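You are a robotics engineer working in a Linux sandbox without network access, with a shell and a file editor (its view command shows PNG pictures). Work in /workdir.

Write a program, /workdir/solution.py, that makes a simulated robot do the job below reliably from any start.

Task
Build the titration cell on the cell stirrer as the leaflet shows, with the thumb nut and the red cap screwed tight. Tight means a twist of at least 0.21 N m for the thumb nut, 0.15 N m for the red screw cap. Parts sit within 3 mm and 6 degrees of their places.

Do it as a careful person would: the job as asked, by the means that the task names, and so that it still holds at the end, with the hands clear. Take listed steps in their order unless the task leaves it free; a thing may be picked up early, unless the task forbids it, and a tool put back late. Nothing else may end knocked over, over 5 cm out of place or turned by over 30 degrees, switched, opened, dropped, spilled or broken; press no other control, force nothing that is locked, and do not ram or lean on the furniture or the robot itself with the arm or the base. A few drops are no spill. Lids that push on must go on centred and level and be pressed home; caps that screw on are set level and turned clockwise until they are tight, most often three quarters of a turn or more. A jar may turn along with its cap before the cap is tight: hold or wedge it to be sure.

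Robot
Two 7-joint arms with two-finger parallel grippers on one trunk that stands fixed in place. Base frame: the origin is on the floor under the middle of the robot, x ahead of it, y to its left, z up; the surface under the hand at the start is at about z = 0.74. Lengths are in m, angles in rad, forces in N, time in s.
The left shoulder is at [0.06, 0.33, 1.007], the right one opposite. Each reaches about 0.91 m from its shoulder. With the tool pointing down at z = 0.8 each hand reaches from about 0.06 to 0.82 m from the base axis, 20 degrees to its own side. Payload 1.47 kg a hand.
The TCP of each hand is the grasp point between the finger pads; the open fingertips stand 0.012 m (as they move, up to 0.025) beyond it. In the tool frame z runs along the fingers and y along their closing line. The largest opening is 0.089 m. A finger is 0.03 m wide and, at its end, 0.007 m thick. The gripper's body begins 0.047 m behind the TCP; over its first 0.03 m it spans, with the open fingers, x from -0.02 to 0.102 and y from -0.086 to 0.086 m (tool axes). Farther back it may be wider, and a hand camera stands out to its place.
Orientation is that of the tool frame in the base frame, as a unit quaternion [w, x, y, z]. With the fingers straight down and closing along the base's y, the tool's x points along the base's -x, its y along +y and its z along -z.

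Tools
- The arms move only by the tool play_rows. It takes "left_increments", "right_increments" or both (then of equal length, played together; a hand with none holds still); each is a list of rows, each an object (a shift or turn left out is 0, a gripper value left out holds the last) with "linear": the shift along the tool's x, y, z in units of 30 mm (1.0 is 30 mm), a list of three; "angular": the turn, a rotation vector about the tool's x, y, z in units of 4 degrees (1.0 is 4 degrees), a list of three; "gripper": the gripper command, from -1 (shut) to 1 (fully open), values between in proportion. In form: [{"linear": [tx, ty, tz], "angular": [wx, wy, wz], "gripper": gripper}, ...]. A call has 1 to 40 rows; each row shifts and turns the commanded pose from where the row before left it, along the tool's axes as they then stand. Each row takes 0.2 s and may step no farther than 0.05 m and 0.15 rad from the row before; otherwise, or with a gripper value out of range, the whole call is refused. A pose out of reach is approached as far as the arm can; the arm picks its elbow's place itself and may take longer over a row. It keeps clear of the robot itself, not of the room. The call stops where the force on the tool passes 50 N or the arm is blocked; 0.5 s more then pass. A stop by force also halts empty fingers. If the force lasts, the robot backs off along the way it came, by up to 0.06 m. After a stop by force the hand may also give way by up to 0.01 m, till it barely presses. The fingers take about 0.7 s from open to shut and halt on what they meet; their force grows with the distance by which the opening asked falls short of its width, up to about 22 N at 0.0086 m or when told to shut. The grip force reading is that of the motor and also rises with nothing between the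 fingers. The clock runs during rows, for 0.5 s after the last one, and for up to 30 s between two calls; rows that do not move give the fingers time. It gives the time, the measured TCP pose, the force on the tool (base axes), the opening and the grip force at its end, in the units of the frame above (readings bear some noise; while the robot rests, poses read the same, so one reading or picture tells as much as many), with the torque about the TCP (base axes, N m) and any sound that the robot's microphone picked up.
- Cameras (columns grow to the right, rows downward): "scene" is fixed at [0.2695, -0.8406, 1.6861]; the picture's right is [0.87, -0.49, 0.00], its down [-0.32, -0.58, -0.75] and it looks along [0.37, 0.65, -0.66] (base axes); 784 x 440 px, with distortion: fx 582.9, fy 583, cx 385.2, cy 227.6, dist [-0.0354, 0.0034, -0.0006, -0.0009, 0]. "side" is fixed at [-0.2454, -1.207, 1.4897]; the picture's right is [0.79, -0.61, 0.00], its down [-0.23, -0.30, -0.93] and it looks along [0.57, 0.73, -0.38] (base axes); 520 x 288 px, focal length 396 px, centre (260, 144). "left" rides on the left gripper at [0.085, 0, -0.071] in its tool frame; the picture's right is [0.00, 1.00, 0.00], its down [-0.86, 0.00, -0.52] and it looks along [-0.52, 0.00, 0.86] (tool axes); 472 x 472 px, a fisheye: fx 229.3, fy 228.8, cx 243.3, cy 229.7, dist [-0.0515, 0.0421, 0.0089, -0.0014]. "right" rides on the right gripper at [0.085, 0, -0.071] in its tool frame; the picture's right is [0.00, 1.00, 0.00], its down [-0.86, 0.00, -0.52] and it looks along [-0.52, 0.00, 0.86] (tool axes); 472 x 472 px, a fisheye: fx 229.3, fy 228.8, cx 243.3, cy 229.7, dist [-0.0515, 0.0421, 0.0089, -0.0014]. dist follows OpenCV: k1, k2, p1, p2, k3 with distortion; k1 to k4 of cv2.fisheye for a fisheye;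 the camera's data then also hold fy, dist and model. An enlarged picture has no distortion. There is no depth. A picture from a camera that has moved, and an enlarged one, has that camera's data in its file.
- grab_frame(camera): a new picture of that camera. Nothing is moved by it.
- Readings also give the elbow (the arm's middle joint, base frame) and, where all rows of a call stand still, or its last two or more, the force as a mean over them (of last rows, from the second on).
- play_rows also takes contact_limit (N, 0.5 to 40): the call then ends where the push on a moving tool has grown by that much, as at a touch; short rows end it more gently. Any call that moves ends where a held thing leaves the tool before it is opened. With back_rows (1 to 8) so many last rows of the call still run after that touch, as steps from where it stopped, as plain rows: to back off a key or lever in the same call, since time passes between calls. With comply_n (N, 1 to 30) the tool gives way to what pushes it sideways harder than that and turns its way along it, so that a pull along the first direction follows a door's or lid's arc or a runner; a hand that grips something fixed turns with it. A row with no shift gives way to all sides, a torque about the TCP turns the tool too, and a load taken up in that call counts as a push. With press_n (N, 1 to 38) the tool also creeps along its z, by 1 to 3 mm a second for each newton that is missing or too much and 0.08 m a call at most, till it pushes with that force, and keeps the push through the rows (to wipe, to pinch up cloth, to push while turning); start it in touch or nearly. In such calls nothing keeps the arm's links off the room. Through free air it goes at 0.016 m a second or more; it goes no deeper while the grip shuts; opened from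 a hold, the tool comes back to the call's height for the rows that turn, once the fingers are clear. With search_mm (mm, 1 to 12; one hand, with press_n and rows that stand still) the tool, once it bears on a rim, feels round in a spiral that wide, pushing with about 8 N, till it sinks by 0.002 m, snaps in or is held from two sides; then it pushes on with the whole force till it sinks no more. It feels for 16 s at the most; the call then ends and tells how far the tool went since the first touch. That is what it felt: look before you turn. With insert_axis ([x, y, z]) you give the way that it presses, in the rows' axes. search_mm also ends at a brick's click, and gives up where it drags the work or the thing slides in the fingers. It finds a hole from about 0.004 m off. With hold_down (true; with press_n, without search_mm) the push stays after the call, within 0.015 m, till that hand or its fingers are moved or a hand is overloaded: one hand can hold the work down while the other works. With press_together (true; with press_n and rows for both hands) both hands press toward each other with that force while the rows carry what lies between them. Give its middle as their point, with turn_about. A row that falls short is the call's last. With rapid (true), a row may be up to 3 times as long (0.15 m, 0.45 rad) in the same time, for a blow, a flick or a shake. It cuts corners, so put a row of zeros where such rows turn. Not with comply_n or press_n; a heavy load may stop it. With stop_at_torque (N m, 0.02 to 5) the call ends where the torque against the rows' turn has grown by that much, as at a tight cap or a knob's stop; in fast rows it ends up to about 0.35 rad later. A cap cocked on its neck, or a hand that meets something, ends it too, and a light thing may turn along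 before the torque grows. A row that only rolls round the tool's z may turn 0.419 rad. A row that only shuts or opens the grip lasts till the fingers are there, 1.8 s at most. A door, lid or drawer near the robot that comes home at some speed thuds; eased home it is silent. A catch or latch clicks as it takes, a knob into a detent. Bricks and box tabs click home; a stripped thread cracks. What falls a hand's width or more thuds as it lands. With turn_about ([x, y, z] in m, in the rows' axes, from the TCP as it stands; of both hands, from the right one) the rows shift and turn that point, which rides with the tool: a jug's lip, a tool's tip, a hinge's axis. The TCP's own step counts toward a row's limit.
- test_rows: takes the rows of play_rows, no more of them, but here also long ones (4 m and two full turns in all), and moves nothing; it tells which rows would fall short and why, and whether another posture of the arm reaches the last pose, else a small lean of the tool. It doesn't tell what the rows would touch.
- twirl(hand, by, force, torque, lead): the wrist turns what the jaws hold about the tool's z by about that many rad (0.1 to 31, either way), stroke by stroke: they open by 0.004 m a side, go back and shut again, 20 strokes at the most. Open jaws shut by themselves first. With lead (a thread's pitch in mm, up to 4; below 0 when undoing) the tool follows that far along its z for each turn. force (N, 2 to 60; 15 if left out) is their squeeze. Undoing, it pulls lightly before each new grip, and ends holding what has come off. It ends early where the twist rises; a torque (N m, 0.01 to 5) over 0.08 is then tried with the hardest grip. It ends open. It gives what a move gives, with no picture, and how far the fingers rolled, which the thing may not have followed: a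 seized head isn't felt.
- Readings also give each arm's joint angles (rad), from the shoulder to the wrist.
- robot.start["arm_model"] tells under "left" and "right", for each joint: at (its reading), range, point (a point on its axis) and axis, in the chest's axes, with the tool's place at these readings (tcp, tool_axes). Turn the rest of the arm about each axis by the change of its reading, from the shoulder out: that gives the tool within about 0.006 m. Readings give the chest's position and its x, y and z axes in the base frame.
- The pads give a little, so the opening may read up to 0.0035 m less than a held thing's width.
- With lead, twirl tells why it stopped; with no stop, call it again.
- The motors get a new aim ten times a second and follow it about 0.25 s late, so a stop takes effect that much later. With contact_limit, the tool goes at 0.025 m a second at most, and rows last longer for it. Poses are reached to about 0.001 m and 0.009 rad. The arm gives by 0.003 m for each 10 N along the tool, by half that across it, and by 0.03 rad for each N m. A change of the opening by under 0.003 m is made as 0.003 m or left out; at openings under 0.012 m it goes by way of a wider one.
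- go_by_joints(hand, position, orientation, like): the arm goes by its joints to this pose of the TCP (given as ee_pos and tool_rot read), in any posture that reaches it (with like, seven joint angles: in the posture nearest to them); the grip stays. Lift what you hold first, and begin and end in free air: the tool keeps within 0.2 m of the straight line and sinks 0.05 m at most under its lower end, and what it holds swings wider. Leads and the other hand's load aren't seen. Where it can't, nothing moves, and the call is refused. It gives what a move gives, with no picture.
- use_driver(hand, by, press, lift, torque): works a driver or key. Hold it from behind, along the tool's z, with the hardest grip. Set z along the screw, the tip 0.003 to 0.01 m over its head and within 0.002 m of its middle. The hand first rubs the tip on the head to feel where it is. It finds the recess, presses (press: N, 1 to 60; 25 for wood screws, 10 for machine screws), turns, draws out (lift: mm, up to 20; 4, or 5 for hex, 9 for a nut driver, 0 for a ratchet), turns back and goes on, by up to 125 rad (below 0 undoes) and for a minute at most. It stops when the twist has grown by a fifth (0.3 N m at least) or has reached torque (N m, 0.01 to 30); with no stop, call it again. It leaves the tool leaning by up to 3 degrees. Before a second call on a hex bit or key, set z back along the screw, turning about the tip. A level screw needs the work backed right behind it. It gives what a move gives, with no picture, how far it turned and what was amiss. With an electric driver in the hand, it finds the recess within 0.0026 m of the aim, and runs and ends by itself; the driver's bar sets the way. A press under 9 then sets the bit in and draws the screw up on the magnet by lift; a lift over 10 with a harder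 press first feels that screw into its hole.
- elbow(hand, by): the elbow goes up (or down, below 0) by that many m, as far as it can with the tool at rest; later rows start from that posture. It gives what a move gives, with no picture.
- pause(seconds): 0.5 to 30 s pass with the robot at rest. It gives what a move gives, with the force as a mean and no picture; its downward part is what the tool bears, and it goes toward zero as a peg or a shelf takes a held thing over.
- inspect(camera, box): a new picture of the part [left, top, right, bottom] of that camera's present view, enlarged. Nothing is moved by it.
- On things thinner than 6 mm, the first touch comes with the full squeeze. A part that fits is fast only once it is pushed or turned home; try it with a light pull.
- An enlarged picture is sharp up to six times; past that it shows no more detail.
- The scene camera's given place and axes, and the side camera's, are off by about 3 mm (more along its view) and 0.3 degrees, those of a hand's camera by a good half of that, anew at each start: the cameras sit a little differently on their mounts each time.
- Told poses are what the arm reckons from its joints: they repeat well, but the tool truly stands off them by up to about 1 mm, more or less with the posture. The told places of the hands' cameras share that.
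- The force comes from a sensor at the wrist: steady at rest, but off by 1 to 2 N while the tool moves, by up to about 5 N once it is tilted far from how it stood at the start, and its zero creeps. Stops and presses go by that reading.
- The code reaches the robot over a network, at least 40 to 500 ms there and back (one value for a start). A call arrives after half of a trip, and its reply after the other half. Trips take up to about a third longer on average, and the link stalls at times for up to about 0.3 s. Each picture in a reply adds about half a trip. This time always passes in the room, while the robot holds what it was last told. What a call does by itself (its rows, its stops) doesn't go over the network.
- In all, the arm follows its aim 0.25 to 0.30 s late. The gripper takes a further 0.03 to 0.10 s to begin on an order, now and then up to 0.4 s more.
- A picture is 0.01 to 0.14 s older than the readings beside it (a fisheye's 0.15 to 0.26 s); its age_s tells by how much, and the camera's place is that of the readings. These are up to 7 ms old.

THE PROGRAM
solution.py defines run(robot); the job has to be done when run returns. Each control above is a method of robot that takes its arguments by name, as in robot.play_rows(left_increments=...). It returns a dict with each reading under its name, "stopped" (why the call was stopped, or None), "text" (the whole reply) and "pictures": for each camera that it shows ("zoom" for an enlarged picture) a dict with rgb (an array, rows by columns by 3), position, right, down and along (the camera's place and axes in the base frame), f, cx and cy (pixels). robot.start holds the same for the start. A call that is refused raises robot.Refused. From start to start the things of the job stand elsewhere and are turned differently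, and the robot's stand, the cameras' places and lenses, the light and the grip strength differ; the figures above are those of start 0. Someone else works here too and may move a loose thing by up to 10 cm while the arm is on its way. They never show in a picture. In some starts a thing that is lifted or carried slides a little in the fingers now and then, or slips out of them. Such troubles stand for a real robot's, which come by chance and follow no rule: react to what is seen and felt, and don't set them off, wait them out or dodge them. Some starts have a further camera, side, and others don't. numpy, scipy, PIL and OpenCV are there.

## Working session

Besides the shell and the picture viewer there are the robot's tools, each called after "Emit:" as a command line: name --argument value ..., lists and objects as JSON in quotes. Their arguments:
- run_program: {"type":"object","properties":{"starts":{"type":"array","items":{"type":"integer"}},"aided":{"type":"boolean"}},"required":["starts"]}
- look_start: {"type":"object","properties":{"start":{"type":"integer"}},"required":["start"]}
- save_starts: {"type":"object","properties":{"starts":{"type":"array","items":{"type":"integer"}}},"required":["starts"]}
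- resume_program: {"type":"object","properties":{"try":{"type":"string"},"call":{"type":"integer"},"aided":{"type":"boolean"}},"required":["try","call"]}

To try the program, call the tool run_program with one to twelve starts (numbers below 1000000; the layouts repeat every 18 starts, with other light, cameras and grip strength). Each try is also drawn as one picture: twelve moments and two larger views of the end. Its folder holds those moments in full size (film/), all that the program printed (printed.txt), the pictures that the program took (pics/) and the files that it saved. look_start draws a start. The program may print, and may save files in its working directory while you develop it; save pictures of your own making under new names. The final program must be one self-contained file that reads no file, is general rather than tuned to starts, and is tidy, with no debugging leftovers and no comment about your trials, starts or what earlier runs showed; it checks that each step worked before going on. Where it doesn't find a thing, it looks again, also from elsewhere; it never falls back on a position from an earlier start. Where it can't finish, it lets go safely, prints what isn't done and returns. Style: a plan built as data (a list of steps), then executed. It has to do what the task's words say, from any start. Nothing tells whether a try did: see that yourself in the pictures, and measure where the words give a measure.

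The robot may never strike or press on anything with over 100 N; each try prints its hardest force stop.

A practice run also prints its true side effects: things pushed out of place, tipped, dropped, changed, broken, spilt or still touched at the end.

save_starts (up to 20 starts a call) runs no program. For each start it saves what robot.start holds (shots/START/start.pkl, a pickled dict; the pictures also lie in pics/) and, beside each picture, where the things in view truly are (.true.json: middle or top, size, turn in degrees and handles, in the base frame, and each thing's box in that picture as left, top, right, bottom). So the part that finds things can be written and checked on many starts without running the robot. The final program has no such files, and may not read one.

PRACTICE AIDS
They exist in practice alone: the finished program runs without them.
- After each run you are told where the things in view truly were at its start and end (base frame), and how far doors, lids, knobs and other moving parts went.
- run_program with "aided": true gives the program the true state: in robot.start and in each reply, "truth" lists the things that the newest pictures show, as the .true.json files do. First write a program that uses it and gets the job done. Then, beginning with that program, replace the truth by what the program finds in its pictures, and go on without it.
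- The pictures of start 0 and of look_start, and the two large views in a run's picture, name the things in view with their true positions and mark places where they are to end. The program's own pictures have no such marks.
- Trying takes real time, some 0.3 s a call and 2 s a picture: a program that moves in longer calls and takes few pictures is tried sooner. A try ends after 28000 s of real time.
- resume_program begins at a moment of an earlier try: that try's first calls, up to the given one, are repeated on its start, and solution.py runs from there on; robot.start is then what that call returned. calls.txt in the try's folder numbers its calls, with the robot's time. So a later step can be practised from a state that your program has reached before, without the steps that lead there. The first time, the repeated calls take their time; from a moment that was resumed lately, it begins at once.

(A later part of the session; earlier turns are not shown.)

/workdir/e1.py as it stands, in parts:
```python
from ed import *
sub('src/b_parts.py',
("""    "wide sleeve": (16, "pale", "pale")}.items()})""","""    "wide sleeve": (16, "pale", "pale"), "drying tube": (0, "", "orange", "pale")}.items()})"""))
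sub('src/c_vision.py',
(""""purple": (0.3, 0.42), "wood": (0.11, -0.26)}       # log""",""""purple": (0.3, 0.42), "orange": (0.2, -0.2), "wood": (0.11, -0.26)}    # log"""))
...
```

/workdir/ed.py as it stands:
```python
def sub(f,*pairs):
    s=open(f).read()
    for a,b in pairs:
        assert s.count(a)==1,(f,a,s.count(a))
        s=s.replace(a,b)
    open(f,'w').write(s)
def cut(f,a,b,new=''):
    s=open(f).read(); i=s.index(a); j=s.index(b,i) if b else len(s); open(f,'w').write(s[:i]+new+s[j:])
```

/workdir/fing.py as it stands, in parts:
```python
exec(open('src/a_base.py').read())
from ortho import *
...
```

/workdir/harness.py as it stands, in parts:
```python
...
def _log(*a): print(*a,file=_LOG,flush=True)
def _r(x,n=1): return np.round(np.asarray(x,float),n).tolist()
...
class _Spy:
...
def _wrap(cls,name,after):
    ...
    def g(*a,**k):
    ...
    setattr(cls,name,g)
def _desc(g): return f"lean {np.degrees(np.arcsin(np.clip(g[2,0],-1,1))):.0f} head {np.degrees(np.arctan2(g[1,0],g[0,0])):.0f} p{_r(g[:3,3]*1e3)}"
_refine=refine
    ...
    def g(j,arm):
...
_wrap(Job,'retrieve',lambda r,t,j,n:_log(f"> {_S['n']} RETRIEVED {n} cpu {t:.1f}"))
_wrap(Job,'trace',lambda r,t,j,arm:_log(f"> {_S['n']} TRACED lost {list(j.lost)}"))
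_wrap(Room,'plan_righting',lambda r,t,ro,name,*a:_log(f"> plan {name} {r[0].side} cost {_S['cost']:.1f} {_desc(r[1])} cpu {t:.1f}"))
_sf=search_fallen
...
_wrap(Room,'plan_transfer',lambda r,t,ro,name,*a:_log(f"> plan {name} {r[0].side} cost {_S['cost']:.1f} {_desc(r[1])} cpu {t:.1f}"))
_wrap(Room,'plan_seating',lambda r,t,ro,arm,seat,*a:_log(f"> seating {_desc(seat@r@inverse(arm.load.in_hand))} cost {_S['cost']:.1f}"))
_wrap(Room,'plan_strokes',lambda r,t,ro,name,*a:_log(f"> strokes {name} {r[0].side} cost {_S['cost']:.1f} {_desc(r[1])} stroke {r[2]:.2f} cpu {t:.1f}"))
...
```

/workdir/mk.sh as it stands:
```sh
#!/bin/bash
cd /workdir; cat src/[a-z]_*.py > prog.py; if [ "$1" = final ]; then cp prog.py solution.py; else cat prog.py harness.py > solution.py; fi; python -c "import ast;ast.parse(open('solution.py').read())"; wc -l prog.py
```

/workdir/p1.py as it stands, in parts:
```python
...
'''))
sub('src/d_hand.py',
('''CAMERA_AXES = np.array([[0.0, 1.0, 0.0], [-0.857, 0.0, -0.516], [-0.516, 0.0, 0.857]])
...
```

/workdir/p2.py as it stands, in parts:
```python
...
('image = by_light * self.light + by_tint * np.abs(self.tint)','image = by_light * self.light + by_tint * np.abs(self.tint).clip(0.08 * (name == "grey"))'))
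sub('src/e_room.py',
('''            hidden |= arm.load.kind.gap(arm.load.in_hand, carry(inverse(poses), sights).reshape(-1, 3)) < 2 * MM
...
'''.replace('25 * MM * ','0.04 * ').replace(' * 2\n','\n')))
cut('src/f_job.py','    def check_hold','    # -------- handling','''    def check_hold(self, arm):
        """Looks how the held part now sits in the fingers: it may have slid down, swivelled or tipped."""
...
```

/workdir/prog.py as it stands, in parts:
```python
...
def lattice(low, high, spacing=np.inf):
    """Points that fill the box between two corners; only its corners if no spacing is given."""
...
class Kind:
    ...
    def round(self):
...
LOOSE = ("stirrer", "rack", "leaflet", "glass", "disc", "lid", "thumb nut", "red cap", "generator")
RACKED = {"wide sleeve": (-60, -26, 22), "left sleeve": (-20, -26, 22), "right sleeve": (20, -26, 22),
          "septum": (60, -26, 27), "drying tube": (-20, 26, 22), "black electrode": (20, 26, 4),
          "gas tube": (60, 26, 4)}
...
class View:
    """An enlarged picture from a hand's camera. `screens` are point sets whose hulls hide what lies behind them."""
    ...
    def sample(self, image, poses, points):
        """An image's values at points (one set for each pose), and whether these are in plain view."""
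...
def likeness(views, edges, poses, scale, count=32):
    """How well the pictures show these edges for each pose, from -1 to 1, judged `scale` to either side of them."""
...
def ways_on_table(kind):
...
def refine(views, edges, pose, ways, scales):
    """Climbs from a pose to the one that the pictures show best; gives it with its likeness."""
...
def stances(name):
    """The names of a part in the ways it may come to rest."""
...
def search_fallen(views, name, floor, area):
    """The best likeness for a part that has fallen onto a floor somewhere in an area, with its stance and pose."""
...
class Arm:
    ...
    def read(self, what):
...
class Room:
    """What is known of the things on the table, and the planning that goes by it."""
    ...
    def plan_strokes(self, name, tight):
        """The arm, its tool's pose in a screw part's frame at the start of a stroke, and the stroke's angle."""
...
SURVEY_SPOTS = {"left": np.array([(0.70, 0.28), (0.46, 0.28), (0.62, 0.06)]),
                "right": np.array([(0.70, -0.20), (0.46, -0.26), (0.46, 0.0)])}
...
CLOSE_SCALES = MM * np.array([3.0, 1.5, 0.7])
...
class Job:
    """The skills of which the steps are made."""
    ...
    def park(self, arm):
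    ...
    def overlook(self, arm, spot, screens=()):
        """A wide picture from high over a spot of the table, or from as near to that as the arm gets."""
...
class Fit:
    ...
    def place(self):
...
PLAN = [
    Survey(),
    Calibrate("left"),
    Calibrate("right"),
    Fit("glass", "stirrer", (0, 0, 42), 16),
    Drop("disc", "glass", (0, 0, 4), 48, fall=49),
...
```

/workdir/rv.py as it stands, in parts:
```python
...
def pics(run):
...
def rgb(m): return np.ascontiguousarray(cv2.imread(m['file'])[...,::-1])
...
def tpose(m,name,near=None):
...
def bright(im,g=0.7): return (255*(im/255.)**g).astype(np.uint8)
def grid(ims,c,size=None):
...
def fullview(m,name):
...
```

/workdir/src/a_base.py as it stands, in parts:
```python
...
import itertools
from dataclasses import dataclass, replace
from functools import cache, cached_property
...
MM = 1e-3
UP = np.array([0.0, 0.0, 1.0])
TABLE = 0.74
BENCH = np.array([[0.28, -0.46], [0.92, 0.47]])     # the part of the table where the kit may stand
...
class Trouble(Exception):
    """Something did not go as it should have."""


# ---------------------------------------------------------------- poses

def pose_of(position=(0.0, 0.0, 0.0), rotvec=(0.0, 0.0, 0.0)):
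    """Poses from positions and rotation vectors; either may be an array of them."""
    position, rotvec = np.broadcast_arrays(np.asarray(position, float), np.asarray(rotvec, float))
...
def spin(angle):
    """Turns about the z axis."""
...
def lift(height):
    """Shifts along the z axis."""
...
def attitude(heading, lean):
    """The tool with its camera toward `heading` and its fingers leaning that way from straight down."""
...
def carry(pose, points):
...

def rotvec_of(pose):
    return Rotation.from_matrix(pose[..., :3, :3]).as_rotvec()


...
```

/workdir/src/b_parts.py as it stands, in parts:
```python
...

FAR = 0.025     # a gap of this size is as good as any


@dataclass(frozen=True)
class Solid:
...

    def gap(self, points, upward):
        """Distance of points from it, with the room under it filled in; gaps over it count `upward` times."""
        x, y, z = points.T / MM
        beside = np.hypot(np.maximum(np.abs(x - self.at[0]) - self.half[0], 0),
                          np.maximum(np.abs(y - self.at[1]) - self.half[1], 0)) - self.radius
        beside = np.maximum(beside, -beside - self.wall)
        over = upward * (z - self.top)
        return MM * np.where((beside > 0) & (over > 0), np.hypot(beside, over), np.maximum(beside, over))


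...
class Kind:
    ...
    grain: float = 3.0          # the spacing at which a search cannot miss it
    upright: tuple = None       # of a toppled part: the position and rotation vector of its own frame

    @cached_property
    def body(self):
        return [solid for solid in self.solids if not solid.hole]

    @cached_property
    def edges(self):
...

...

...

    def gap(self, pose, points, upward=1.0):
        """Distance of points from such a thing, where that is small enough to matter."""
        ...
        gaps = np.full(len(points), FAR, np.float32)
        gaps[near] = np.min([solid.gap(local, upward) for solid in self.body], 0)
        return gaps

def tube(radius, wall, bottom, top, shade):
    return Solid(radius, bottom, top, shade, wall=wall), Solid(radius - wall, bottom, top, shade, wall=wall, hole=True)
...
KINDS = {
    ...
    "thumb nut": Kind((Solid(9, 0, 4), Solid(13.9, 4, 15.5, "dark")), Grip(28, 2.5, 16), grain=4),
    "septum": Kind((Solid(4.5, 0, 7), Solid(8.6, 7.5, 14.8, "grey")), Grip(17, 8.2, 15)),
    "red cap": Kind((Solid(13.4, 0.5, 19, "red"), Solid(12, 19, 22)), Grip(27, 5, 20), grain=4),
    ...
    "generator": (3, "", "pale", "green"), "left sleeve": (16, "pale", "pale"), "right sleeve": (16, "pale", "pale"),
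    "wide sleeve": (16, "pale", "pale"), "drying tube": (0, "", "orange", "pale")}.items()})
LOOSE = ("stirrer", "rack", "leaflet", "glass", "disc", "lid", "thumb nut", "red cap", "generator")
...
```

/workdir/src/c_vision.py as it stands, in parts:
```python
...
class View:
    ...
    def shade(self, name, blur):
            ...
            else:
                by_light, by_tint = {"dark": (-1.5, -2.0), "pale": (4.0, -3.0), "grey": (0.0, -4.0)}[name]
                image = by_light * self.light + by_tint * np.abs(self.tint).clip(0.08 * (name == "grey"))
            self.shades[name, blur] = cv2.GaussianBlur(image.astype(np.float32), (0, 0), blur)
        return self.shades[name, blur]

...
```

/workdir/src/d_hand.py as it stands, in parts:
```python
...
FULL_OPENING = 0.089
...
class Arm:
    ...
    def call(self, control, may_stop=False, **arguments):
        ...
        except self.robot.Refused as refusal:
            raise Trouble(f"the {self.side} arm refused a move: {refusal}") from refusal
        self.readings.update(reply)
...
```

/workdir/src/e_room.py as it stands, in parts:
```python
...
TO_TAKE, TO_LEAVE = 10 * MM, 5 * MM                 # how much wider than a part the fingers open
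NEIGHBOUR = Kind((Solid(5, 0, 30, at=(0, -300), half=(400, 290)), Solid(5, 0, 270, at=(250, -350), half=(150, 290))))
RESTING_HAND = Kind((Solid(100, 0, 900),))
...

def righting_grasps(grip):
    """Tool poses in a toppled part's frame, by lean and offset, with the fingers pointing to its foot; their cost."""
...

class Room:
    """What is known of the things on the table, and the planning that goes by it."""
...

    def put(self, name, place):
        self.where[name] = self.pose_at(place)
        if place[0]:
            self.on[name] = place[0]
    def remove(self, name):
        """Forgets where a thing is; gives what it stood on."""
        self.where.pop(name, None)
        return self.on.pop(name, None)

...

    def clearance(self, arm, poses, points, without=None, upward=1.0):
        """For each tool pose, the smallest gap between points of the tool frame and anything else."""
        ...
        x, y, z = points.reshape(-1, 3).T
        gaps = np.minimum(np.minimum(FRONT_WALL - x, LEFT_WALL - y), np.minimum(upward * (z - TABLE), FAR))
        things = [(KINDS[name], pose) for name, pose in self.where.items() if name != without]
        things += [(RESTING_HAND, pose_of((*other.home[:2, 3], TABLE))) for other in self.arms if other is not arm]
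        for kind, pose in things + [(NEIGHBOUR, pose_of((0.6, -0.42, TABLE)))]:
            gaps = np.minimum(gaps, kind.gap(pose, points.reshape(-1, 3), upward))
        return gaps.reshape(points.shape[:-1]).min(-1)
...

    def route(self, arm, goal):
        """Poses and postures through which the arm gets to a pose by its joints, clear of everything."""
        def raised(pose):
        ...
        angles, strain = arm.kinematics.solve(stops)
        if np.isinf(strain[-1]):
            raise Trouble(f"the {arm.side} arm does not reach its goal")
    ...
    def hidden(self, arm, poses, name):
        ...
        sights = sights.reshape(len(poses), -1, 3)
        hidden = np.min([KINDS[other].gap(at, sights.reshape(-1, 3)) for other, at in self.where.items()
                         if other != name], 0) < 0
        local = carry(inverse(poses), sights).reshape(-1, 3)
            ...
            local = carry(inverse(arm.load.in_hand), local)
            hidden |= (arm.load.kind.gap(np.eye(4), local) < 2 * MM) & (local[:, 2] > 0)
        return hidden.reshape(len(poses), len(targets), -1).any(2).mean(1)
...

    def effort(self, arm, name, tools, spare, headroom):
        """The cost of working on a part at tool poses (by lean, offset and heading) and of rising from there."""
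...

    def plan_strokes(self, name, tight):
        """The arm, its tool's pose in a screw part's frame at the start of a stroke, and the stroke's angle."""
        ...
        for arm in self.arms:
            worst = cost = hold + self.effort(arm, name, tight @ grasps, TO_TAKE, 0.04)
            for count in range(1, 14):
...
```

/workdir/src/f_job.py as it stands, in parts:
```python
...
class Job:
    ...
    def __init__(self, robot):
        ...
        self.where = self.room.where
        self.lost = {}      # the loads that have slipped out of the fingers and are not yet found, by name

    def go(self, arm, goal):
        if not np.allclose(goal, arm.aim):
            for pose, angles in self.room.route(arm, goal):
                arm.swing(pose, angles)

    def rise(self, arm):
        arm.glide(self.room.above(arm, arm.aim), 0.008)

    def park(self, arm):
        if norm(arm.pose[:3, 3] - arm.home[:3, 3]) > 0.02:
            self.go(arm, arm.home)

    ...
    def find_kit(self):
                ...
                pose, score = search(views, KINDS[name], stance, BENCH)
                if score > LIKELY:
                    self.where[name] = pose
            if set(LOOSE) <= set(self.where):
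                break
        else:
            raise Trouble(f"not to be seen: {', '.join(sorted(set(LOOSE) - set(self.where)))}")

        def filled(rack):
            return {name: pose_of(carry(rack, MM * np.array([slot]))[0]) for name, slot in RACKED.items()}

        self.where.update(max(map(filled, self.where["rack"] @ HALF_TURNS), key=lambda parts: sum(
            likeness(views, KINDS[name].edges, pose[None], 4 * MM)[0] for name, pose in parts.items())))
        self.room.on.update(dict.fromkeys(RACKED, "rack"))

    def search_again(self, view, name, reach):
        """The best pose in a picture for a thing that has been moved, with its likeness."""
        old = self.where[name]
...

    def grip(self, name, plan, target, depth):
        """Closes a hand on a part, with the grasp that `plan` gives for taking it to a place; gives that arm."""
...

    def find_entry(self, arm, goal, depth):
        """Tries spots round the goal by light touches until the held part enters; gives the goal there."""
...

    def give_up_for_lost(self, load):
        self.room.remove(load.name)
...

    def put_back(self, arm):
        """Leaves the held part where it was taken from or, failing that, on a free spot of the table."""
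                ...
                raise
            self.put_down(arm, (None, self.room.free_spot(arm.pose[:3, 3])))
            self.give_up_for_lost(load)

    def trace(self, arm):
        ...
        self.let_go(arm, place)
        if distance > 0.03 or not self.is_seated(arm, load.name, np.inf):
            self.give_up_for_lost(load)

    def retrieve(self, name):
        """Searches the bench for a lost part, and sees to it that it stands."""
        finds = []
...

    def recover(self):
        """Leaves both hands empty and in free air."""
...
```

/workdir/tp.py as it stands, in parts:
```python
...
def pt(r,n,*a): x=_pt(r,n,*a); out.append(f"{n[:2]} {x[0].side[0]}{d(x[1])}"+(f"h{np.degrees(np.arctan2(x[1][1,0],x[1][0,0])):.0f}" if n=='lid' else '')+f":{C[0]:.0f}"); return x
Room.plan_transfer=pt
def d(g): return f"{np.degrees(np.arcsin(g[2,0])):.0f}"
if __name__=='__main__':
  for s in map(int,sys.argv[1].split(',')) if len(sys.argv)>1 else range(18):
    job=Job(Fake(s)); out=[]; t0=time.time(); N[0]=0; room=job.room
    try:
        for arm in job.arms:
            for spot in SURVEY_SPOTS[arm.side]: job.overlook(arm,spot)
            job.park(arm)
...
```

```bash
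cd /workdir; cat > ch1.py <<'EOF'
from ed import *
sub('src/a_base.py',
('from dataclasses import dataclass, replace','from dataclasses import dataclass'),
('''    """Something did not go as it should have."""

''','''    """Something did not go as it should have."""


class Refusal(Trouble):
    """The robot would not begin a move."""

'''),
('''def rotvec_of(pose):''','''def stands(pose):
    return pose[2, 2] > 0.5


def rotvec_of(pose):'''))
sub('src/b_parts.py',
('''    def gap(self, points, upward):
        """Distance of points from it, with the room under it filled in; gaps over it count `upward` times."""
''','''    def gap(self, points, at_work):
        """Distance of points from it, with the room under it filled in.

        To a hand in transit a tube is filled too; to one at work it is hollow, and gaps over it count for more.
        """
'''),
('''        beside = np.maximum(beside, -beside - self.wall)
        over = upward * (z - self.top)
''','''        over = z - self.top
        if at_work:
            beside, over = np.maximum(beside, -beside - self.wall), UPWARD * over
'''),
('''FAR = 0.025     # a gap of this size is as good as any
''','''FAR = 0.025     # a gap of this size is as good as any
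UPWARD = 3      # a hand at work knows its height this many times better than its place
'''),
('''    upright: tuple = None       # of a toppled part: the position and rotation vector of its own frame
''','''    upright: tuple = ()         # of a toppled part: the position and rotation vector of its own frame

    @cached_property
    def frame(self):
        return pose_of(*self.upright)
'''),
('''    def gap(self, pose, points, upward=1.0):''','''    @cached_property
    def steady(self):
        return self.height < 4 * self.extent

    def gap(self, pose, points, at_work):'''),
('solid.gap(local, upward)','solid.gap(local, at_work)'),
('''def tube(radius,''','''def tube(radius,'''))
sub('src/d_hand.py',
('raise Trouble(f"the {self.side} arm refused','raise Refusal(f"the {self.side} arm refused'))
f='src/e_room.py'
cut(f,'def righting_grasps','class Room','''def lying_grasps(name):
    """Tool poses in a part's frame that suit it when it lies, by lean, offset and roll round its axis; their cost."""
    grip, lying = KINDS[name].grip, KINDS[f"toppled {name}"]
    headings, leans = np.radians(list(itertools.product((0, 180), (*range(-35, 36, 10), 55, 60, 65)))).T
    heights = lying.grip.floor + 16 * np.abs(np.sin(leans))     # at which the pads' lowest corner clears the table
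    ends = pose_of(MM * np.stack(np.broadcast_arrays(np.arange(-15, 16, 3), 0, heights[:, None]), -1))
    tip = fingertip(grip.width * MM)
    poses = inverse(lying.frame) @ ends @ attitude(headings, leans)[:, None] @ lift(-tip)
    band = carry(inverse(poses), np.outer(np.linspace(grip.floor, grip.top, 20), MM * UP))
    covered = ((np.abs(band[..., 0]) < 15 * MM) & (band[..., 2] < tip)).mean(2, keepdims=True)
    return spin(HEADINGS) @ poses[:, :, None], np.where(covered < 0.35, np.inf, 3 - 2 * covered)


def headroom(name, pose):
    """How far over its grasp the hand waits for a last look at a part."""
    kind = KINDS[name]
    return max(carry(pose, kind.points)[:, 2].max(), TALLEST) - (pose @ lift(kind.grip.floor * MM))[2, 3]


''')
sub(f,
('''    def put(self, name, place):
        self.where[name] = self.pose_at(place)
''','''    def stance(self, name):
        """The name under which a part is noted as it rests; None if it is lost or in a hand."""
        return next((stance for stance in stances(name) if stance in self.where), None)

    def resting_pose(self, name):
        return self.where[self.stance(name)] @ KINDS[self.stance(name)].frame

    def put(self, name, place):
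        stance = name if stands(self.pose_at(place)) else f"toppled {name}"
        self.where[stance] = self.pose_at(place) @ inverse(KINDS[stance].frame)
'''),
('''        self.where.pop(name, None)
''','''        self.where.pop(self.stance(name), None)
'''),
('points, without=None, upward=1.0):','points, without=None, at_work=False):'),
('np.minimum(upward * (z - TABLE), FAR))','np.minimum((z - TABLE) * UPWARD ** at_work, FAR))'),
('if name != without]','if name not in stances(without)]'),
('points.reshape(-1, 3), upward))','points.reshape(-1, 3), at_work))'),
('''    def route(self, arm, goal):
        """Poses and postures through which the arm gets to a pose by its joints, clear of everything."""''',
'''    def route(self, arm, goal, refused):
        """Poses and postures through which the arm gets to a pose by its joints, clear of everything."""'''),
('''        if np.isinf(strain[-1]):''','''        strain[[any(np.allclose(stop, pose) for pose in refused) for stop in stops]] = np.inf
        if np.isinf(strain[-1]):'''),
('''np.min([KINDS[other].gap(at, sights.reshape(-1, 3)) for other, at in self.where.items()
                         if other != name], 0) < 0''','''np.min([KINDS[other].gap(at, sights.reshape(-1, 3), at_work=True) for other, at in self.where.items()
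                         if other != name], 0) < 0'''),
('arm.load.kind.gap(np.eye(4), local) < 2 * MM','arm.load.kind.gap(np.eye(4), local, at_work=False) < 2 * MM'),
)
cut(f,'    def effort(','    def plan_strokes','''    def effort(self, arm, name, tools, spare, rise):
        """The cost of working on a part at tool poses (by lean, offset and heading) and of rising from there."""
        plain = tools[:, tools.shape[1] // 2, None]
        strain = arm.kinematics.solve(np.array([plain, lift(rise + 0.03) @ plain]))[1].max(0)
        cost = np.where(tools[..., 2, 2] < 0, strain, np.inf)
        points = hand_points(min(FULL_OPENING, KINDS[name].grip.width * MM + spare), 0.0045)
        gaps = self.clearance(arm, tools[np.isfinite(cost)], points, without=name, at_work=True)
        cost[np.isfinite(cost)] += np.where(gaps > 0.3 * MM, 4 * MM / gaps.clip(0.3 * MM), np.inf)
        return cost

    def transfers(self, name, source, seat, depth):
        """For each arm, the cost of moving a part from one pose to another, and the tool's pose in the part's frame."""
        def tools_at(pose):
            return pose @ (grasps if stands(pose) else grasps[:, :, :1])

        grasps, hold = grasps_of(KINDS[name].grip) if stands(source) and stands(seat) else lying_grasps(name)
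        for arm in self.arms:
            taking = hold + self.effort(arm, name, tools_at(source), TO_TAKE, headroom(name, source))
            leaving = self.effort(arm, name, tools_at(seat), TO_LEAVE, depth)
            total = taking + (leaving.min(2, keepdims=True) if KINDS[name].round else leaving)
            yield total.min(), arm, grasps[np.unravel_index(total.argmin(), total.shape)]

    def plan_transfer(self, name, seat, depth):
        options = self.transfers(name, self.resting_pose(name), seat, depth)
        return cheapest(options, f"no grasp takes the {name} to its place")

    def rests(self, name, near):
        """Poses on a free spot of the table, not far from a point, in which a part would stay put."""
        kinds = [KINDS[stance] for stance in stances(name) if KINDS[stance].steady]
        poses = np.concatenate([self.free_spot(near) @ spin(HEADINGS[:1 if kind.round else None:3]) @ kind.frame
                                for kind in kinds])
        return poses[self.clearance(self.arms[0], lift(0.012) @ poses, KINDS[name].points, without=name) > 0.01]

    def plan_layover(self, name, seat, depth):
        """A pose on the table by way of which a part gets to a seat better than directly, if there is one."""
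        def cost(*ends):
            return min(cost for cost, *_ in self.transfers(name, *ends))

        source = self.resting_pose(name)
        options = [(cost(source, seat, depth), None)]
        if options[0][0] > AWKWARD:
            options += [(cost(source, rest, 0.0) + cost(rest, seat, depth) + AWKWARD / 2, rest)
                        for near in ((source + seat)[:3, 3] / 2, BETWEEN_THE_ARMS) for rest in self.rests(name, near)]
        return cheapest(options, f"no grasp takes the {name} to its place")[0]

    def plan_seating(self, arm, seat, depth, drag):
        """The held part's pose in the hand, turned as suits a seat; in a drag the fingers should close along it."""
        load = arm.load
        in_hand = load.in_hand @ spin(HEADINGS[:None if load.kind.round else 1])
        tools = lift(2.5 * MM) @ seat @ inverse(in_hand)
        cost = self.effort(arm, load.name, tools[None, None], TO_LEAVE, depth)[0, 0]
        cost += 6 * norm(np.cross(tools[:, :3, 1], drag), axis=1) ** 2
        return cheapest(zip(cost, in_hand), f"the {load.name} cannot be brought to its place")[0]

''')
sub(f,('tight @ grasps, TO_TAKE, 0.04)','tight @ grasps, TO_TAKE, 0.01)'),
('''NEIGHBOUR = Kind(''','''AWKWARD = 9.0                                       # the cost of a transfer from which a layover may be better
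BETWEEN_THE_ARMS = (0.5, 0.0, TABLE)
NEIGHBOUR = Kind('''))
f='src/f_job.py'
sub(f,
('''        self.lost = {}      # the loads that have slipped out of the fingers and are not yet found, by name

    def go(self, arm, goal):
        if not np.allclose(goal, arm.aim):
            for pose, angles in self.room.route(arm, goal):
                arm.swing(pose, angles)
''','''
    def go(self, arm, goal):
        """Moves an arm to a pose by its joints; by other stops on the way, if the robot refuses one."""
        refused = []
        while not np.allclose(goal, arm.aim):
            try:
                for pose, angles in self.room.route(arm, goal, refused):
                    arm.swing(pose, angles)
            except Refusal:
                refused.append(pose)
'''),
('''        if score > LIKELY:
            self.room.found(name, pose)
        elif score < SEEN / 2 or apart(name, pose, self.where[name]) > 8 * MM:
            raise Trouble(f"the {name} is not to be seen")
''','''        if score > LIKELY:
            self.room.found(name, pose)

    def retrieve(self, name):
        """Searches the bench for a part that is lost."""
        finds = []
        self.make_way_for(self.arms[0])
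        for shift in SURVEY_SHIFTS:
            finds.append(search_fallen(self.survey(shift, self.room.outlines()), name, TABLE, BENCH))
            if finds[-1][0] > SURE:
                break
        score, stance, pose = max(finds, key=lambda find: find[0])
        if score < LIKELY:
            raise Trouble(f"the {name} is not to be found")
        self.where[stance] = pose
'''))
cut(f,'    def grip(self','    def find_entry','''    def grip(self, name, target, depth):
        """Closes a hand on a part, with a grasp that takes it to a place; gives that arm."""
        stance = self.room.stance(name)
        for count in range(5):
            arm, grasp = self.room.plan_transfer(name, self.room.pose_at(target), depth)
            self.make_way_for(arm)
            if count == 0 and not self.review(arm, self.where[stance][:2, 3]):
                continue
            arm.open_to(KINDS[name].grip.width * MM + TO_TAKE)
            source, frame = self.room.resting_pose(name), KINDS[stance].frame
            hover = self.room.above(arm, lift(headroom(name, source)) @ source @ grasp)
            if self.confirm(arm, stance, hover):
                self.go(arm, hover)
                in_hand = self.close_on(arm, stance, frame @ grasp) @ frame
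                support = self.room.remove(name)
                arm.load = Load(name, in_hand, (support, inverse(self.room.frame(support)) @ arm.pose @ in_hand))
                return arm
        self.room.remove(name)
        raise Trouble(f"the {name} is not to be seen")

    def take(self, name, target, depth):
        """Picks a part up for a place, by way of a free spot if no one grasp suits both; gives the arm that holds it."""
        if not self.room.stance(name):
            self.retrieve(name)
        layover = self.room.plan_layover(name, self.room.pose_at(target), depth)
        if layover is not None:
            self.put_down(self.grip(name, (None, layover), 0.0), (None, layover))
        arm = self.grip(name, target, depth)
        self.rise(arm)
        return arm

    def aim_at(self, arm, place, depth, drag=(0.0, 0.0, 0.0)):
        """Sights a place and the held part; gives the tool's pose that brings the part there."""
        def goal():
            return self.room.pose_at(place) @ inverse(arm.load.in_hand)

        def hover():
            arm.load.in_hand = self.room.plan_seating(arm, self.room.pose_at(place), depth, drag)
            return self.room.above(arm, lift(depth) @ goal())

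        if place[0]:
            self.sight(arm, place[0], hover)
        else:
            self.go(arm, hover())
        if not arm.load.kind.round:
            self.check_hold(arm)
        return goal()

''')
cut(f,'    def give_up_for_lost','    def put_back')
cut(f,'    def retrieve(self, name):\n        """Searches the bench for a lost part, and','    def recover')
sub(f,('''            self.put_down(arm, (None, self.room.free_spot(arm.pose[:3, 3])))
            self.give_up_for_lost(load)''','''            self.put_down(arm, (None, self.room.free_spot(arm.pose[:3, 3])))
            self.room.remove(load.name)'''),
('''not self.is_seated(arm, load.name, np.inf):
            self.give_up_for_lost(load)''','''not self.is_seated(arm, self.room.stance(load.name), np.inf):
            self.room.remove(load.name)'''))
EOF
python ch1.py && ./mk.sh && awk 'length>120{print FILENAME": "FNR}' src/*.py; grep -n "lost\|replace(" src/*.py
```

```text
1536 prog.py
src/f_job.py: 257
src/e_room.py:66:        """The name under which a part is noted as it rests; None if it is lost or in a hand."""
src/f_job.py:142:        """Searches the bench for a part that is lost."""
```

```bash
cd /workdir; python - <<'EOF'
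from ed import *
sub('src/f_job.py',('"""Picks a part up for a place, by way of a free spot if no one grasp suits both; gives the arm that holds it."""','"""Picks a part up for a place, by way of a free spot if no one grasp suits both; gives the arm."""'))
sub('harness.py',
("""_log(f"> {_S['n']} TRACED lost {list(j.lost)}"))""","""_log(f"> {_S['n']} TRACED lost {[n for n in (*LOOSE,*RACKED) if not j.room.stance(n)]}"))"""),
("""_wrap(Room,'plan_righting',lambda r,t,ro,name,*a:_log(f"> plan {name} {r[0].side} cost {_S['cost']:.1f} {_desc(r[1])} cpu {t:.1f}"))""",
"""_wrap(Room,'plan_layover',lambda r,t,ro,name,*a:(r is not None or t>10) and _log(f"> LAYOVER {name} {r is not None and (_r(r[:3,3]*1e3,0),_r(r[:3,2],2))} cost {_S['cost']:.1f} cpu {t:.1f}"))"""),
("""{_desc(seat@r@inverse(arm.load.in_hand))}""","""{_desc(seat@inverse(r))}"""),
("""def _desc(g): return f"lean {np.degrees(np.arcsin(np.clip(g[2,0],-1,1))):.0f}""","""def _desc(g): return f"lean {np.degrees(np.arctan2(g[2,0],-g[2,2])):.0f}"""))
sub('tp.py',("Room.plan_transfer=pt\n","""Room.plan_transfer=pt
_pl=Room.plan_layover
def pl(r,n,*a):
    t=time.time(); x=_pl(r,n,*a)
    if x is not None: out.append(f"LAY({x[0,3]:.2f},{x[1,3]:.2f}{'' if stands(x) else ',lying'} {C[0]:.0f} {time.time()-t:.0f}s)")
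    return x
Room.plan_layover=pl
"""),
('def d(g): return f"{np.degrees(np.arcsin(g[2,0])):.0f}"','def d(g): return f"{np.degrees(np.arctan2(g[2,0],-g[2,2])):.0f}"'))
EOF
./mk.sh; export OMP_NUM_THREADS=1; (python tp.py 0,2,4,6,8,10,12,14,16 > tp_a.txt 2>&1 &); python tp.py 1,3,5,7,9,11,13,15,17 > tp_b.txt 2>&1; sleep 20; cat tp_a.txt tp_b.txt
```

```text
1536 prog.py
0 gl l15:1|di r0:3|ga r15:2|li l0h180:1|th r0:1|S r0/2.3|se r10:2|re l0:1|S l0/2.3|ri r5:2|le r15:3|wi r5:3|bl r25:2|ga r10:1|ge r20:3|dr r10:1
2 gl l0:0|di l0:2|ga r0:1|li l0h0:1|th r5:1|S l10/2.1|se r5:2|re r0:1|S l0/2.3|ri r5:2|le r0:2|wi r0:2|bl r5:1|ga r0:1|ge r5:2|dr r5:1
4 gl r0:0|di l0:2|ga r0:1|li l0h180:1|th r0:1|S r0/2.3|se r5:2|re l0:1|S r0/2.3|ri r0:2|le r0:2|wi r0:2|bl r0:1|ga r0:1|ge r0:1|dr r0:0
6 gl l10:1|di r0:2|ga r5:1|li l20h10:1|th r10:1|S r25/2.1|se r5:2|re r0:1|S r0/2.3|ri r0:2|le r5:2|wi r5:2|bl r10:1|ga r0:1|ge r10:2|dr r5:1
8 gl l0:0|di l0:2|ga r15:2|li l5h0:1|th l5:1|S l5/2.3|se r5:2|re r5:1|S l5/2.3|ri r10:2|le r10:3|wi r15:2|bl r20:2|ga r15:1|ge r15:3|dr r15:1
10 gl l0:0|di l0:2|ga r15:2|li l0h0:1|th l15:1|S l0/2.3|se r10:3|re l15:1|S l0/2.3|ri r15:3|le r5:2|wi r20:3|bl r15:2|ga r25:2|ge l0:1|dr r15:1
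12 gl r0:0|di r0:2|ga r10:2|li l20h-120:2|th r0:1|S r0/2.3|se r5:2|re r5:1|S r15/2.1|ri r5:2|le r5:2|wi r0:2|bl r15:2|ga r5:1|ge r5:2|dr r0:0
14 gl l5:1|di r15:4|ga r15:2|li l0h180:1|th l30:2|S l0/2.3|se r10:3|re r15:1|S l0/2.3|ri l15:3|le r5:2|wi l5:2|bl r10:1|ga l30:2|ge l0:1|dr r5:1
16 gl l5:1|di l0:2|ga r0:1|li l10h0:1|th r0:1|S r0/2.3|se r5:2|re r0:1|S r0/2.3|ri r0:2|le r0:2|wi r0:2|bl r0:1|ga r0:1|ge r10:2|dr r0:0
1 gl r5:1|di l0:3|ga r15:2|li l10h170:1|th l15:1|S r0/2.3|se r10:3|re l10:1|S l15/2.3|ri r5:2|le l20:3|wi r5:3|bl l35:2|ga r10:1|ge r15:2|dr r10:1
3 gl l15:1|di l15:4|ga r15:2|li l15h30:2|th l30:2|S r35/1.6|se r5:2|re r10:1|S r15/2.1|ri r15:3|le r15:3|wi r15:3|bl r20:2|ga r20:2|ge l35:3|dr r20:1
5 gl r0:0|di r0:2|ga r0:1|li l15h30:2|th r10:1|S r20/1.9|se r5:2|re r0:1|S r0/2.3|ri r0:2|le r0:2|wi r0:2|bl r5:1|ga r0:1|ge r10:2|dr r5:1
7 gl r0:0|di l0:2|ga r0:1|li l0h0:1|th l15:1|S r0/2.3|se r5:2|re r0:1|S l0/2.3|ri r0:2|le r0:2|wi r5:2|bl r0:1|ga r0:1|ge r0:1|dr r5:1
9 gl l0:0|di r0:3|ga r15:2|li l20h-70:2|th l0:1|S r0/2.3|se r10:3|re r15:1|S l0/2.3|ri r5:2|le l10:2|wi l5:2|bl l25:2|ga r10:1|ge r10:2|dr r10:1
11 gl r0:0|di r0:2|ga r5:1|li l0h180:1|th l15:1|S r0/2.3|se r5:2|re r0:1|S l0/2.3|ri r0:2|le r5:2|wi r0:2|bl r20:2|ga r0:1|ge r5:2|dr r5:1
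13 gl l0:0|di r0:2|ga r0:1|li l5h0:1|th l0:1|S r0/2.3|se r5:2|re l0:1|S l0/2.3|ri r0:2|le r0:2|wi r0:2|bl r0:1|ga r0:1|ge r0:1|dr r0:0
15 gl l5:1|di l0:3|ga r40:4|li l5h-160:2|th l20:1|S l30/1.6|se r30:4|re l10:1|S l0/2.3|ri l25:4|le l20:3|wi l15:2|bl l40:3|ga r40:3|ge l15:2|dr l30:1
17 gl r0:0|di l15:4|ga r0:1|li r15h180:1|th r5:1|S r15/2.1|se r5:2|re r0:1|S r0/2.3|ri r0:2|le r0:2|wi r0:2|bl r0:1|ga r0:1|ge r0:2|dr r0:0
```

```bash
cd /workdir; cat > tm2.py <<'EOF'
"full offline run with the stirrer moved by 9.3 cm (args: layouts, or layout:x:y:yaw)"
import sys; exec(open('tr.py').read().split("\nif __name__")[0])
def play(job,s):
    global out; out=[]; room=job.room; room.on.update(dict.fromkeys(RACKED,'rack')); step=None
    try:
        for st in PLAN:
            step=st
            if isinstance(st,Fit): st(job)
            elif isinstance(st,Centre):
                LI[:]=[MM*np.array([r*np.cos(a),r*np.sin(a),0]) for r,a in ((9.5,s),(4,s+2))]+[np.zeros(3)]; st(job)
            elif isinstance(st,Screw):
                n=st.part; arm,g,stroke=room.plan_strokes(n,lift(-7*MM)@job.where[n]); out.append(f"S {arm.side[0]}{d(g)}/{stroke:.1f}")
                job.make_way_for(arm); job.go(arm,room.above(arm,lift(.015)@job.where[n]@g)); job.where[n]=lift(-7*MM)@job.where[n]
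        for arm in job.arms: job.park(arm)
    except Trouble as e: out.append(f'TROUBLE {step}: {e}')
    return '|'.join(o for i,o in enumerate(out) if o[:3] in('TRO','LAY') or any(p[:3]=='LAY' for p in out[max(0,i-2):i]) or ':' in o and int(o.split(':')[1])>5)
def fresh(s):
    job=Job(Fake(s%18))
    for arm in job.arms: job.overlook(arm,SURVEY_SPOTS[arm.side][0]); job.park(arm)
    world(job,s%18); return job
if __name__=='__main__':
  for a in sys.argv[1].split(','):
    if ':' in a:
        s,x,y,yaw=map(float,a.split(':')); job=fresh(int(s)); job.where['stirrer']=pose_of((x,y,TABLE))@spin(np.radians(yaw))@pose_of((0,-0.018,0)); print(a,play(job,int(s)),flush=True); continue
    s=int(a)
    for k in range(8):
        job=fresh(s); a=k*np.pi/4+0.3*s
        job.where['stirrer']=pose_of((0.093*np.cos(a),0.093*np.sin(a),0))@job.where['stirrer']
        g=min(d for p,d in gaps(job.where).items() if 'stirrer' in p); P=carry(job.where['stirrer'],KINDS['stirrer'].points)
        if g<0.008 or P[:,1].max()>0.48 or KINDS['leaflet'].gap(job.where['leaflet'],P.astype(np.float32),False).min()<0: continue
        c=job.where['stirrer'][:2,3]
        if norm(c-(.06,-.33))>0.72: print(s,k,np.round(c,2),f"R{norm(c-(.06,-.33)):.2f} gap{g*1e3:.0f}",play(job,s),flush=True)
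EOF
export OMP_NUM_THREADS=1; (timeout 560 python tr.py 6,13,19,25,32,33 0.025 > tr_a.txt 2>&1 &); timeout 560 python tm2.py 10:0.468:0.365:56,15,10,0 > tm_a.txt 2>&1; cat tr_a.txt tm_a.txt
```

```text
6 TROUBLE fit the disc | no grasp takes the disc to its place | rac(64,-26,-102) sti(61,3,-132) lid(51,15,-54) gla(38,32) gen(70,-14) red(41,-25) dis(72,-6) thu(53,-5)
13 TROUBLE fit the thumb nut | no grasp takes the thumb nut to its place | rac(69,-21,-84) sti(56,8,-19) lid(78,20,-67) gla(41,13) gen(57,-10) red(44,-8) dis(66,-3) thu(77,10)
19 TROUBLE fit the disc | no grasp takes the disc to its place | rac(62,-20,-105) sti(41,-2,-101) lid(64,20,-30) gla(75,13) gen(63,-0) red(50,-13) dis(71,-18) thu(69,1)
25 ok 3
32 ok 3
33 ok 3
10:0.468:0.365:56 LAY(0.49,-0.04 7 70s)|ri r0:1|ri l0:1|le l25:7
15 3 [0.8  0.21] R0.91 gap18 ga l40:8|LAY(0.49,0.00 8 22s)|li l10h-150:1|li l20h140:2|LAY(0.53,-0.02 8 3s)|se r0:1|se l15:2
10 4 [0.53 0.25] R0.75 gap89 
10 5 [0.52 0.32] R0.80 gap155 LAY(0.60,0.02 7 77s)|ri r0:1|ri l0:1
10 6 [0.46 0.36] R0.79 gap199 LAY(0.49,-0.04 7 81s)|ri r0:1|ri l0:1|LAY(0.59,0.00 7 73s)|le r0:1|le l0:1
10 7 [0.39 0.34] R0.75 gap207 LAY(0.51,-0.04 7 68s)|le r0:1|le l0:1
```

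```bash
cd /workdir; ls runs | tail -22; grep -n "" runs/045_start100/calls.txt | sed -n '1,6p;95,150p' | cut -c1-150
```

```text
044_start84
044_start85
044_start87
044_start88
045_start100
045_start101
045_start102
045_start103
045_start104
045_start105
045_start106
045_start107
045_start108
045_start109
045_start110
045_start111
046_start100
046_start103
046_start105
047_start103
049_start103
050_start103
1:1 0.8 s play_rows
2:2 4.7 s go_by_joints
3:3 5.8 s pause
4:4 5.9 s inspect
5:5 7.8 s go_by_joints
6:6 8.9 s pause
95:95 151.6 s pause
96:96 151.7 s inspect
97:97 154.8 s go_by_joints
98:98 155.9 s pause
99:99 156.0 s inspect
100:100 157.7 s play_rows
101:101 159.1 s go_by_joints
102:102 160.2 s pause
103:103 160.3 s inspect
104:104 161.2 s play_rows
105:105 165.9 s play_rows
106:106 167.9 s play_rows
107:107 168.9 s play_rows
108:108 170.2 s play_rows
109:109 173.1 s go_by_joints
110:110 174.2 s pause
111:111 174.3 s inspect
112:112 176.2 s go_by_joints
113:113 178.8 s play_rows
114:114 180.8 s play_rows
115:115 181.8 s play_rows
116:116 184.3 s play_rows
117:117 185.5 s go_by_joints
118:118 186.7 s pause
119:119 186.8 s inspect
120:120 188.0 s pause
121:121 188.1 s inspect
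122:122 189.4 s go_by_joints
123:123 190.5 s pause
124:124 190.6 s inspect
125:125 191.9 s pause
126:126 191.9 s inspect
127:127 196.1 s go_by_joints
128:128 198.5 s go_by_joints
129:129 199.5 s pause
130:130 199.7 s inspect
131:131 201.0 s play_rows
132:132 204.0 s go_by_joints
133:133 205.1 s pause
134:134 205.2 s inspect
135:135 206.1 s play_rows
136:136 207.9 s play_rows
137:137 209.9 s play_rows
138:138 210.9 s play_rows
139:139 213.0 s play_rows
140:140 214.2 s go_by_joints
141:141 216.7 s go_by_joints
142:142 217.8 s pause
143:143 217.9 s inspect
144:144 219.4 s go_by_joints
145:145 220.6 s go_by_joints
146:146 222.0 s play_rows
147:147 224.1 s play_rows
148:148 224.9 s play_rows
149:149 230.1 s play_rows
150:150 231.9 s play_rows
```

```bash
cd /workdir; cat > se1.py <<'EOF'
from rv import *
import re
def shade2(k,dz,c):
    old=View.__dict__.get('old') or View.shade; View.old=old
    def f(s,name,blur):
        if name!='grey' or k is None: return old(s,name,blur)
        if (name,blur) not in s.shades: s.shades[name,blur]=cv2.GaussianBlur((-k*np.abs(s.tint-c).clip(dz)).astype(np.float32),(0,0),blur)
        return s.shades[name,blur]
    View.shade=f
kind=KINDS['septum']; D=[]
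for d in sorted(glob.glob('runs/04[046]_*')):
    run=d[5:]; ns=[int(m) for m in re.findall(r'> (\d+) measure septum',open(d+'/log.txt').read())]
    D+=[m for m in pics(run) if m['n'] in ns and tpose(m,'septum') is not None]
T=[]
for m in D:
    v=fullview(m,'septum'); p=tpose(m,'septum'); pts=np.array([[x,y,14.8] for x in(-3,0,3) for y in(-3,0,3)])*MM
    re_,_=v.sample(v.tint.real.copy(),p[None],pts[None]); im,_=v.sample(v.tint.imag.copy(),p[None],pts[None]); li,_=v.sample(v.light,p[None],pts[None]); T.append((re_.mean(),im.mean(),li.mean()))
print(len(D),'tint',np.percentile(T,[0,10,50,90,100],axis=0).round(3).T.tolist())
for cfg in [(None,0,0),(4,0.03,0.03+0.125j),(6,0.03,0.03+0.125j),(6,0.05,0.03+0.125j),(5,0.04,0.02+0.11j)]:
    shade2(*cfg); E=[]
    for m in D:
        v=fullview(m,'septum'); w=m['where']['septum']
        nearby=pose_of(MM*lattice((-9,-9,0),(9,9,0),3))@w; pose=nearby[likeness([v],kind.edges,nearby,3*MM).argmax()]
        pose,_=refine([v],kind.edges,pose,ways_on_table(kind),CLOSE_SCALES); sc=likeness([v],kind.edges,pose[None],2*MM)[0]
        E.append((norm((pose-tpose(m,'septum'))[:2,3])*1e3,sc,m['on'].get('septum')=='rack'))
    E=np.array(E)
    print(cfg,*[f"| err {np.percentile(E[E[:,2]==r,0],[50,90,100]).round(2)} score {np.percentile(E[E[:,2]==r,1],[0,10,50]).round(2)}" for r in (1,0)])
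EOF
python se1.py; ls runs/045_start105/pics | sed -n '200,300p' | grep -v json | tr '\n' ' '; cat runs/045_start105/pics/467_zoom.json
```

```text
61 tint [[0.009, 0.014, 0.028, 0.049, 0.053], [0.099, 0.106, 0.119, 0.149, 0.154], [-0.608, -0.413, -0.21, -0.056, 0.011]]
(None, 0, 0) | err [0.59 0.86 2.33] score [0.42 0.46 0.67] | err [0.84 5.41 5.83] score [0.32 0.35 0.66]
(4, 0.03, (0.03+0.125j)) | err [0.52 0.88 2.42] score [0.94 0.94 0.95] | err [0.7  1.51 2.17] score [0.71 0.72 0.84]
(6, 0.03, (0.03+0.125j)) | err [0.52 0.89 2.42] score [0.99 0.99 0.99] | err [0.7  1.5  2.21] score [0.79 0.82 0.9 ]
(6, 0.05, (0.03+0.125j)) | err [0.52 0.86 2.42] score [0.99 0.99 0.99] | err [0.73 1.52 2.21] score [0.73 0.76 0.87]
(5, 0.04, (0.02+0.11j)) | err [0.52 0.88 2.42] score [0.96 0.97 0.98] | err [0.7  1.51 2.18] score [0.68 0.69 0.84]
639_zoom.png 642_zoom.png 645_zoom.png 650_zoom.png 653_zoom.png 656_zoom.png 663_zoom.png 666_zoom.png 669_zoom.png {"position": [0.7, 0.2813, 1.1611], "right": [-0.0791, -0.9968, 0.0023], "down": [-0.9579, 0.0767, 0.2765], "along": [-0.2758, 0.0198, -0.961], "f": 305.0, "cx": 240.3, "cy": 379.2, "age_s": 0.235}
```

```bash
cd /workdir; python - <<'EOF'
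from ed import *
sub('src/c_vision.py',('''            else:
                by_light, by_tint = {"dark": (-1.5, -2.0), "pale": (4.0, -3.0), "grey": (0.0, -4.0)}[name]
                image = by_light * self.light + by_tint * np.abs(self.tint).clip(0.08 * (name == "grey"))
''','''            elif name == "mauve":
                image = -6 * np.abs(self.tint - complex(0.03, 0.125)).clip(0.03)
            else:
                by_light, by_tint = {"dark": (-1.5, -2.0), "pale": (4.0, -3.0)}[name]
                image = by_light * self.light + by_tint * np.abs(self.tint)
'''))
sub('src/b_parts.py',('14.8, "grey"','14.8, "mauve"'),('"drying tube": (0, "", "orange", "pale")}','"drying tube": (0, "", "orange", "pale"), "septum": (0, "", "mauve")}'))
EOF
./mk.sh; cat > se2.py <<'EOF'
from rv import *
F=sorted(glob.glob('runs/045_start105/pics/*_zoom.png'),key=lambda f:int(os.path.basename(f).split('_')[0]))
F=[f for f in F if int(os.path.basename(f).split('_')[0])>=467]
V=[]
for f in F:
    j=json.load(open(f[:-3]+'json')); im=np.ascontiguousarray(cv2.imread(f)[...,::-1]); cam=np.eye(4); cam[:3,:3]=np.array([j['right'],j['down'],j['along']]).T; cam[:3,3]=j['position']
    v=View(dict(j,rgb=im),cam,[]); v.rgb=im; v.n=os.path.basename(f)[:3]; V.append(v)
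print([v.n for v in V])
ims=[]
for k in range(0,18,6):
    vs=V[k:k+6]
    for st in stances('septum'):
        t=time.time(); p,s=search(vs,KINDS[st],lift(TABLE),BENCH); p2,s2=search(vs,KINDS[st],lift(TABLE),np.array([[.59,.155],[.63,.195]]))
        print(k,st,round(s,2),p[:2,3].round(3),'| local',round(s2,2),p2[:2,3].round(4),np.degrees(rotvec_of(p2)[2]).round(),f'{time.time()-t:.0f}s')
    for v in vs:
        u=carry(v.lens,p2[None,:3,3])[0]; u=(u[:2]/u[2]).astype(int)
        if 25<u.min() and u.max()<447:
            big=cv2.resize(bright(v.rgb[u[1]-25:u[1]+25,u[0]-25:u[0]+25]),(250,250),interpolation=cv2.INTER_CUBIC); ims.append(big)
grid(ims[:8],4)
EOF
python se2.py
```

```text
1538 prog.py
['467', '471', '474', '479', '482', '485', '490', '493', '497', '502', '505', '508', '513', '516', '519', '525', '528', '531', '536', '539', '542', '547', '550', '553', '559', '562', '565', '570', '573', '576', '581', '584', '588', '594', '597', '600', '605', '608', '611', '616', '619', '623', '628', '631', '634', '639', '642', '645', '650', '653', '656', '663', '666', '669']
0 septum 0.62 [0.738 0.143] | local 0.45 [0.6103 0.178 ] 0.0 1s
0 toppled septum 0.78 [ 0.908 -0.08 ] | local 0.51 [0.6119 0.1812] -115.0 10s
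6 septum 0.43 [0.61  0.177] | local 0.43 [0.6101 0.1775] 0.0 1s
6 toppled septum 0.77 [ 0.9  -0.09] | local 0.49 [0.612  0.1806] 62.0 10s
12 septum 0.63 [0.772 0.165] | local 0.45 [0.6097 0.1779] 0.0 1s
12 toppled septum 0.91 [ 0.915 -0.086] | local 0.52 [0.6078 0.1784] -2.0 10s
```

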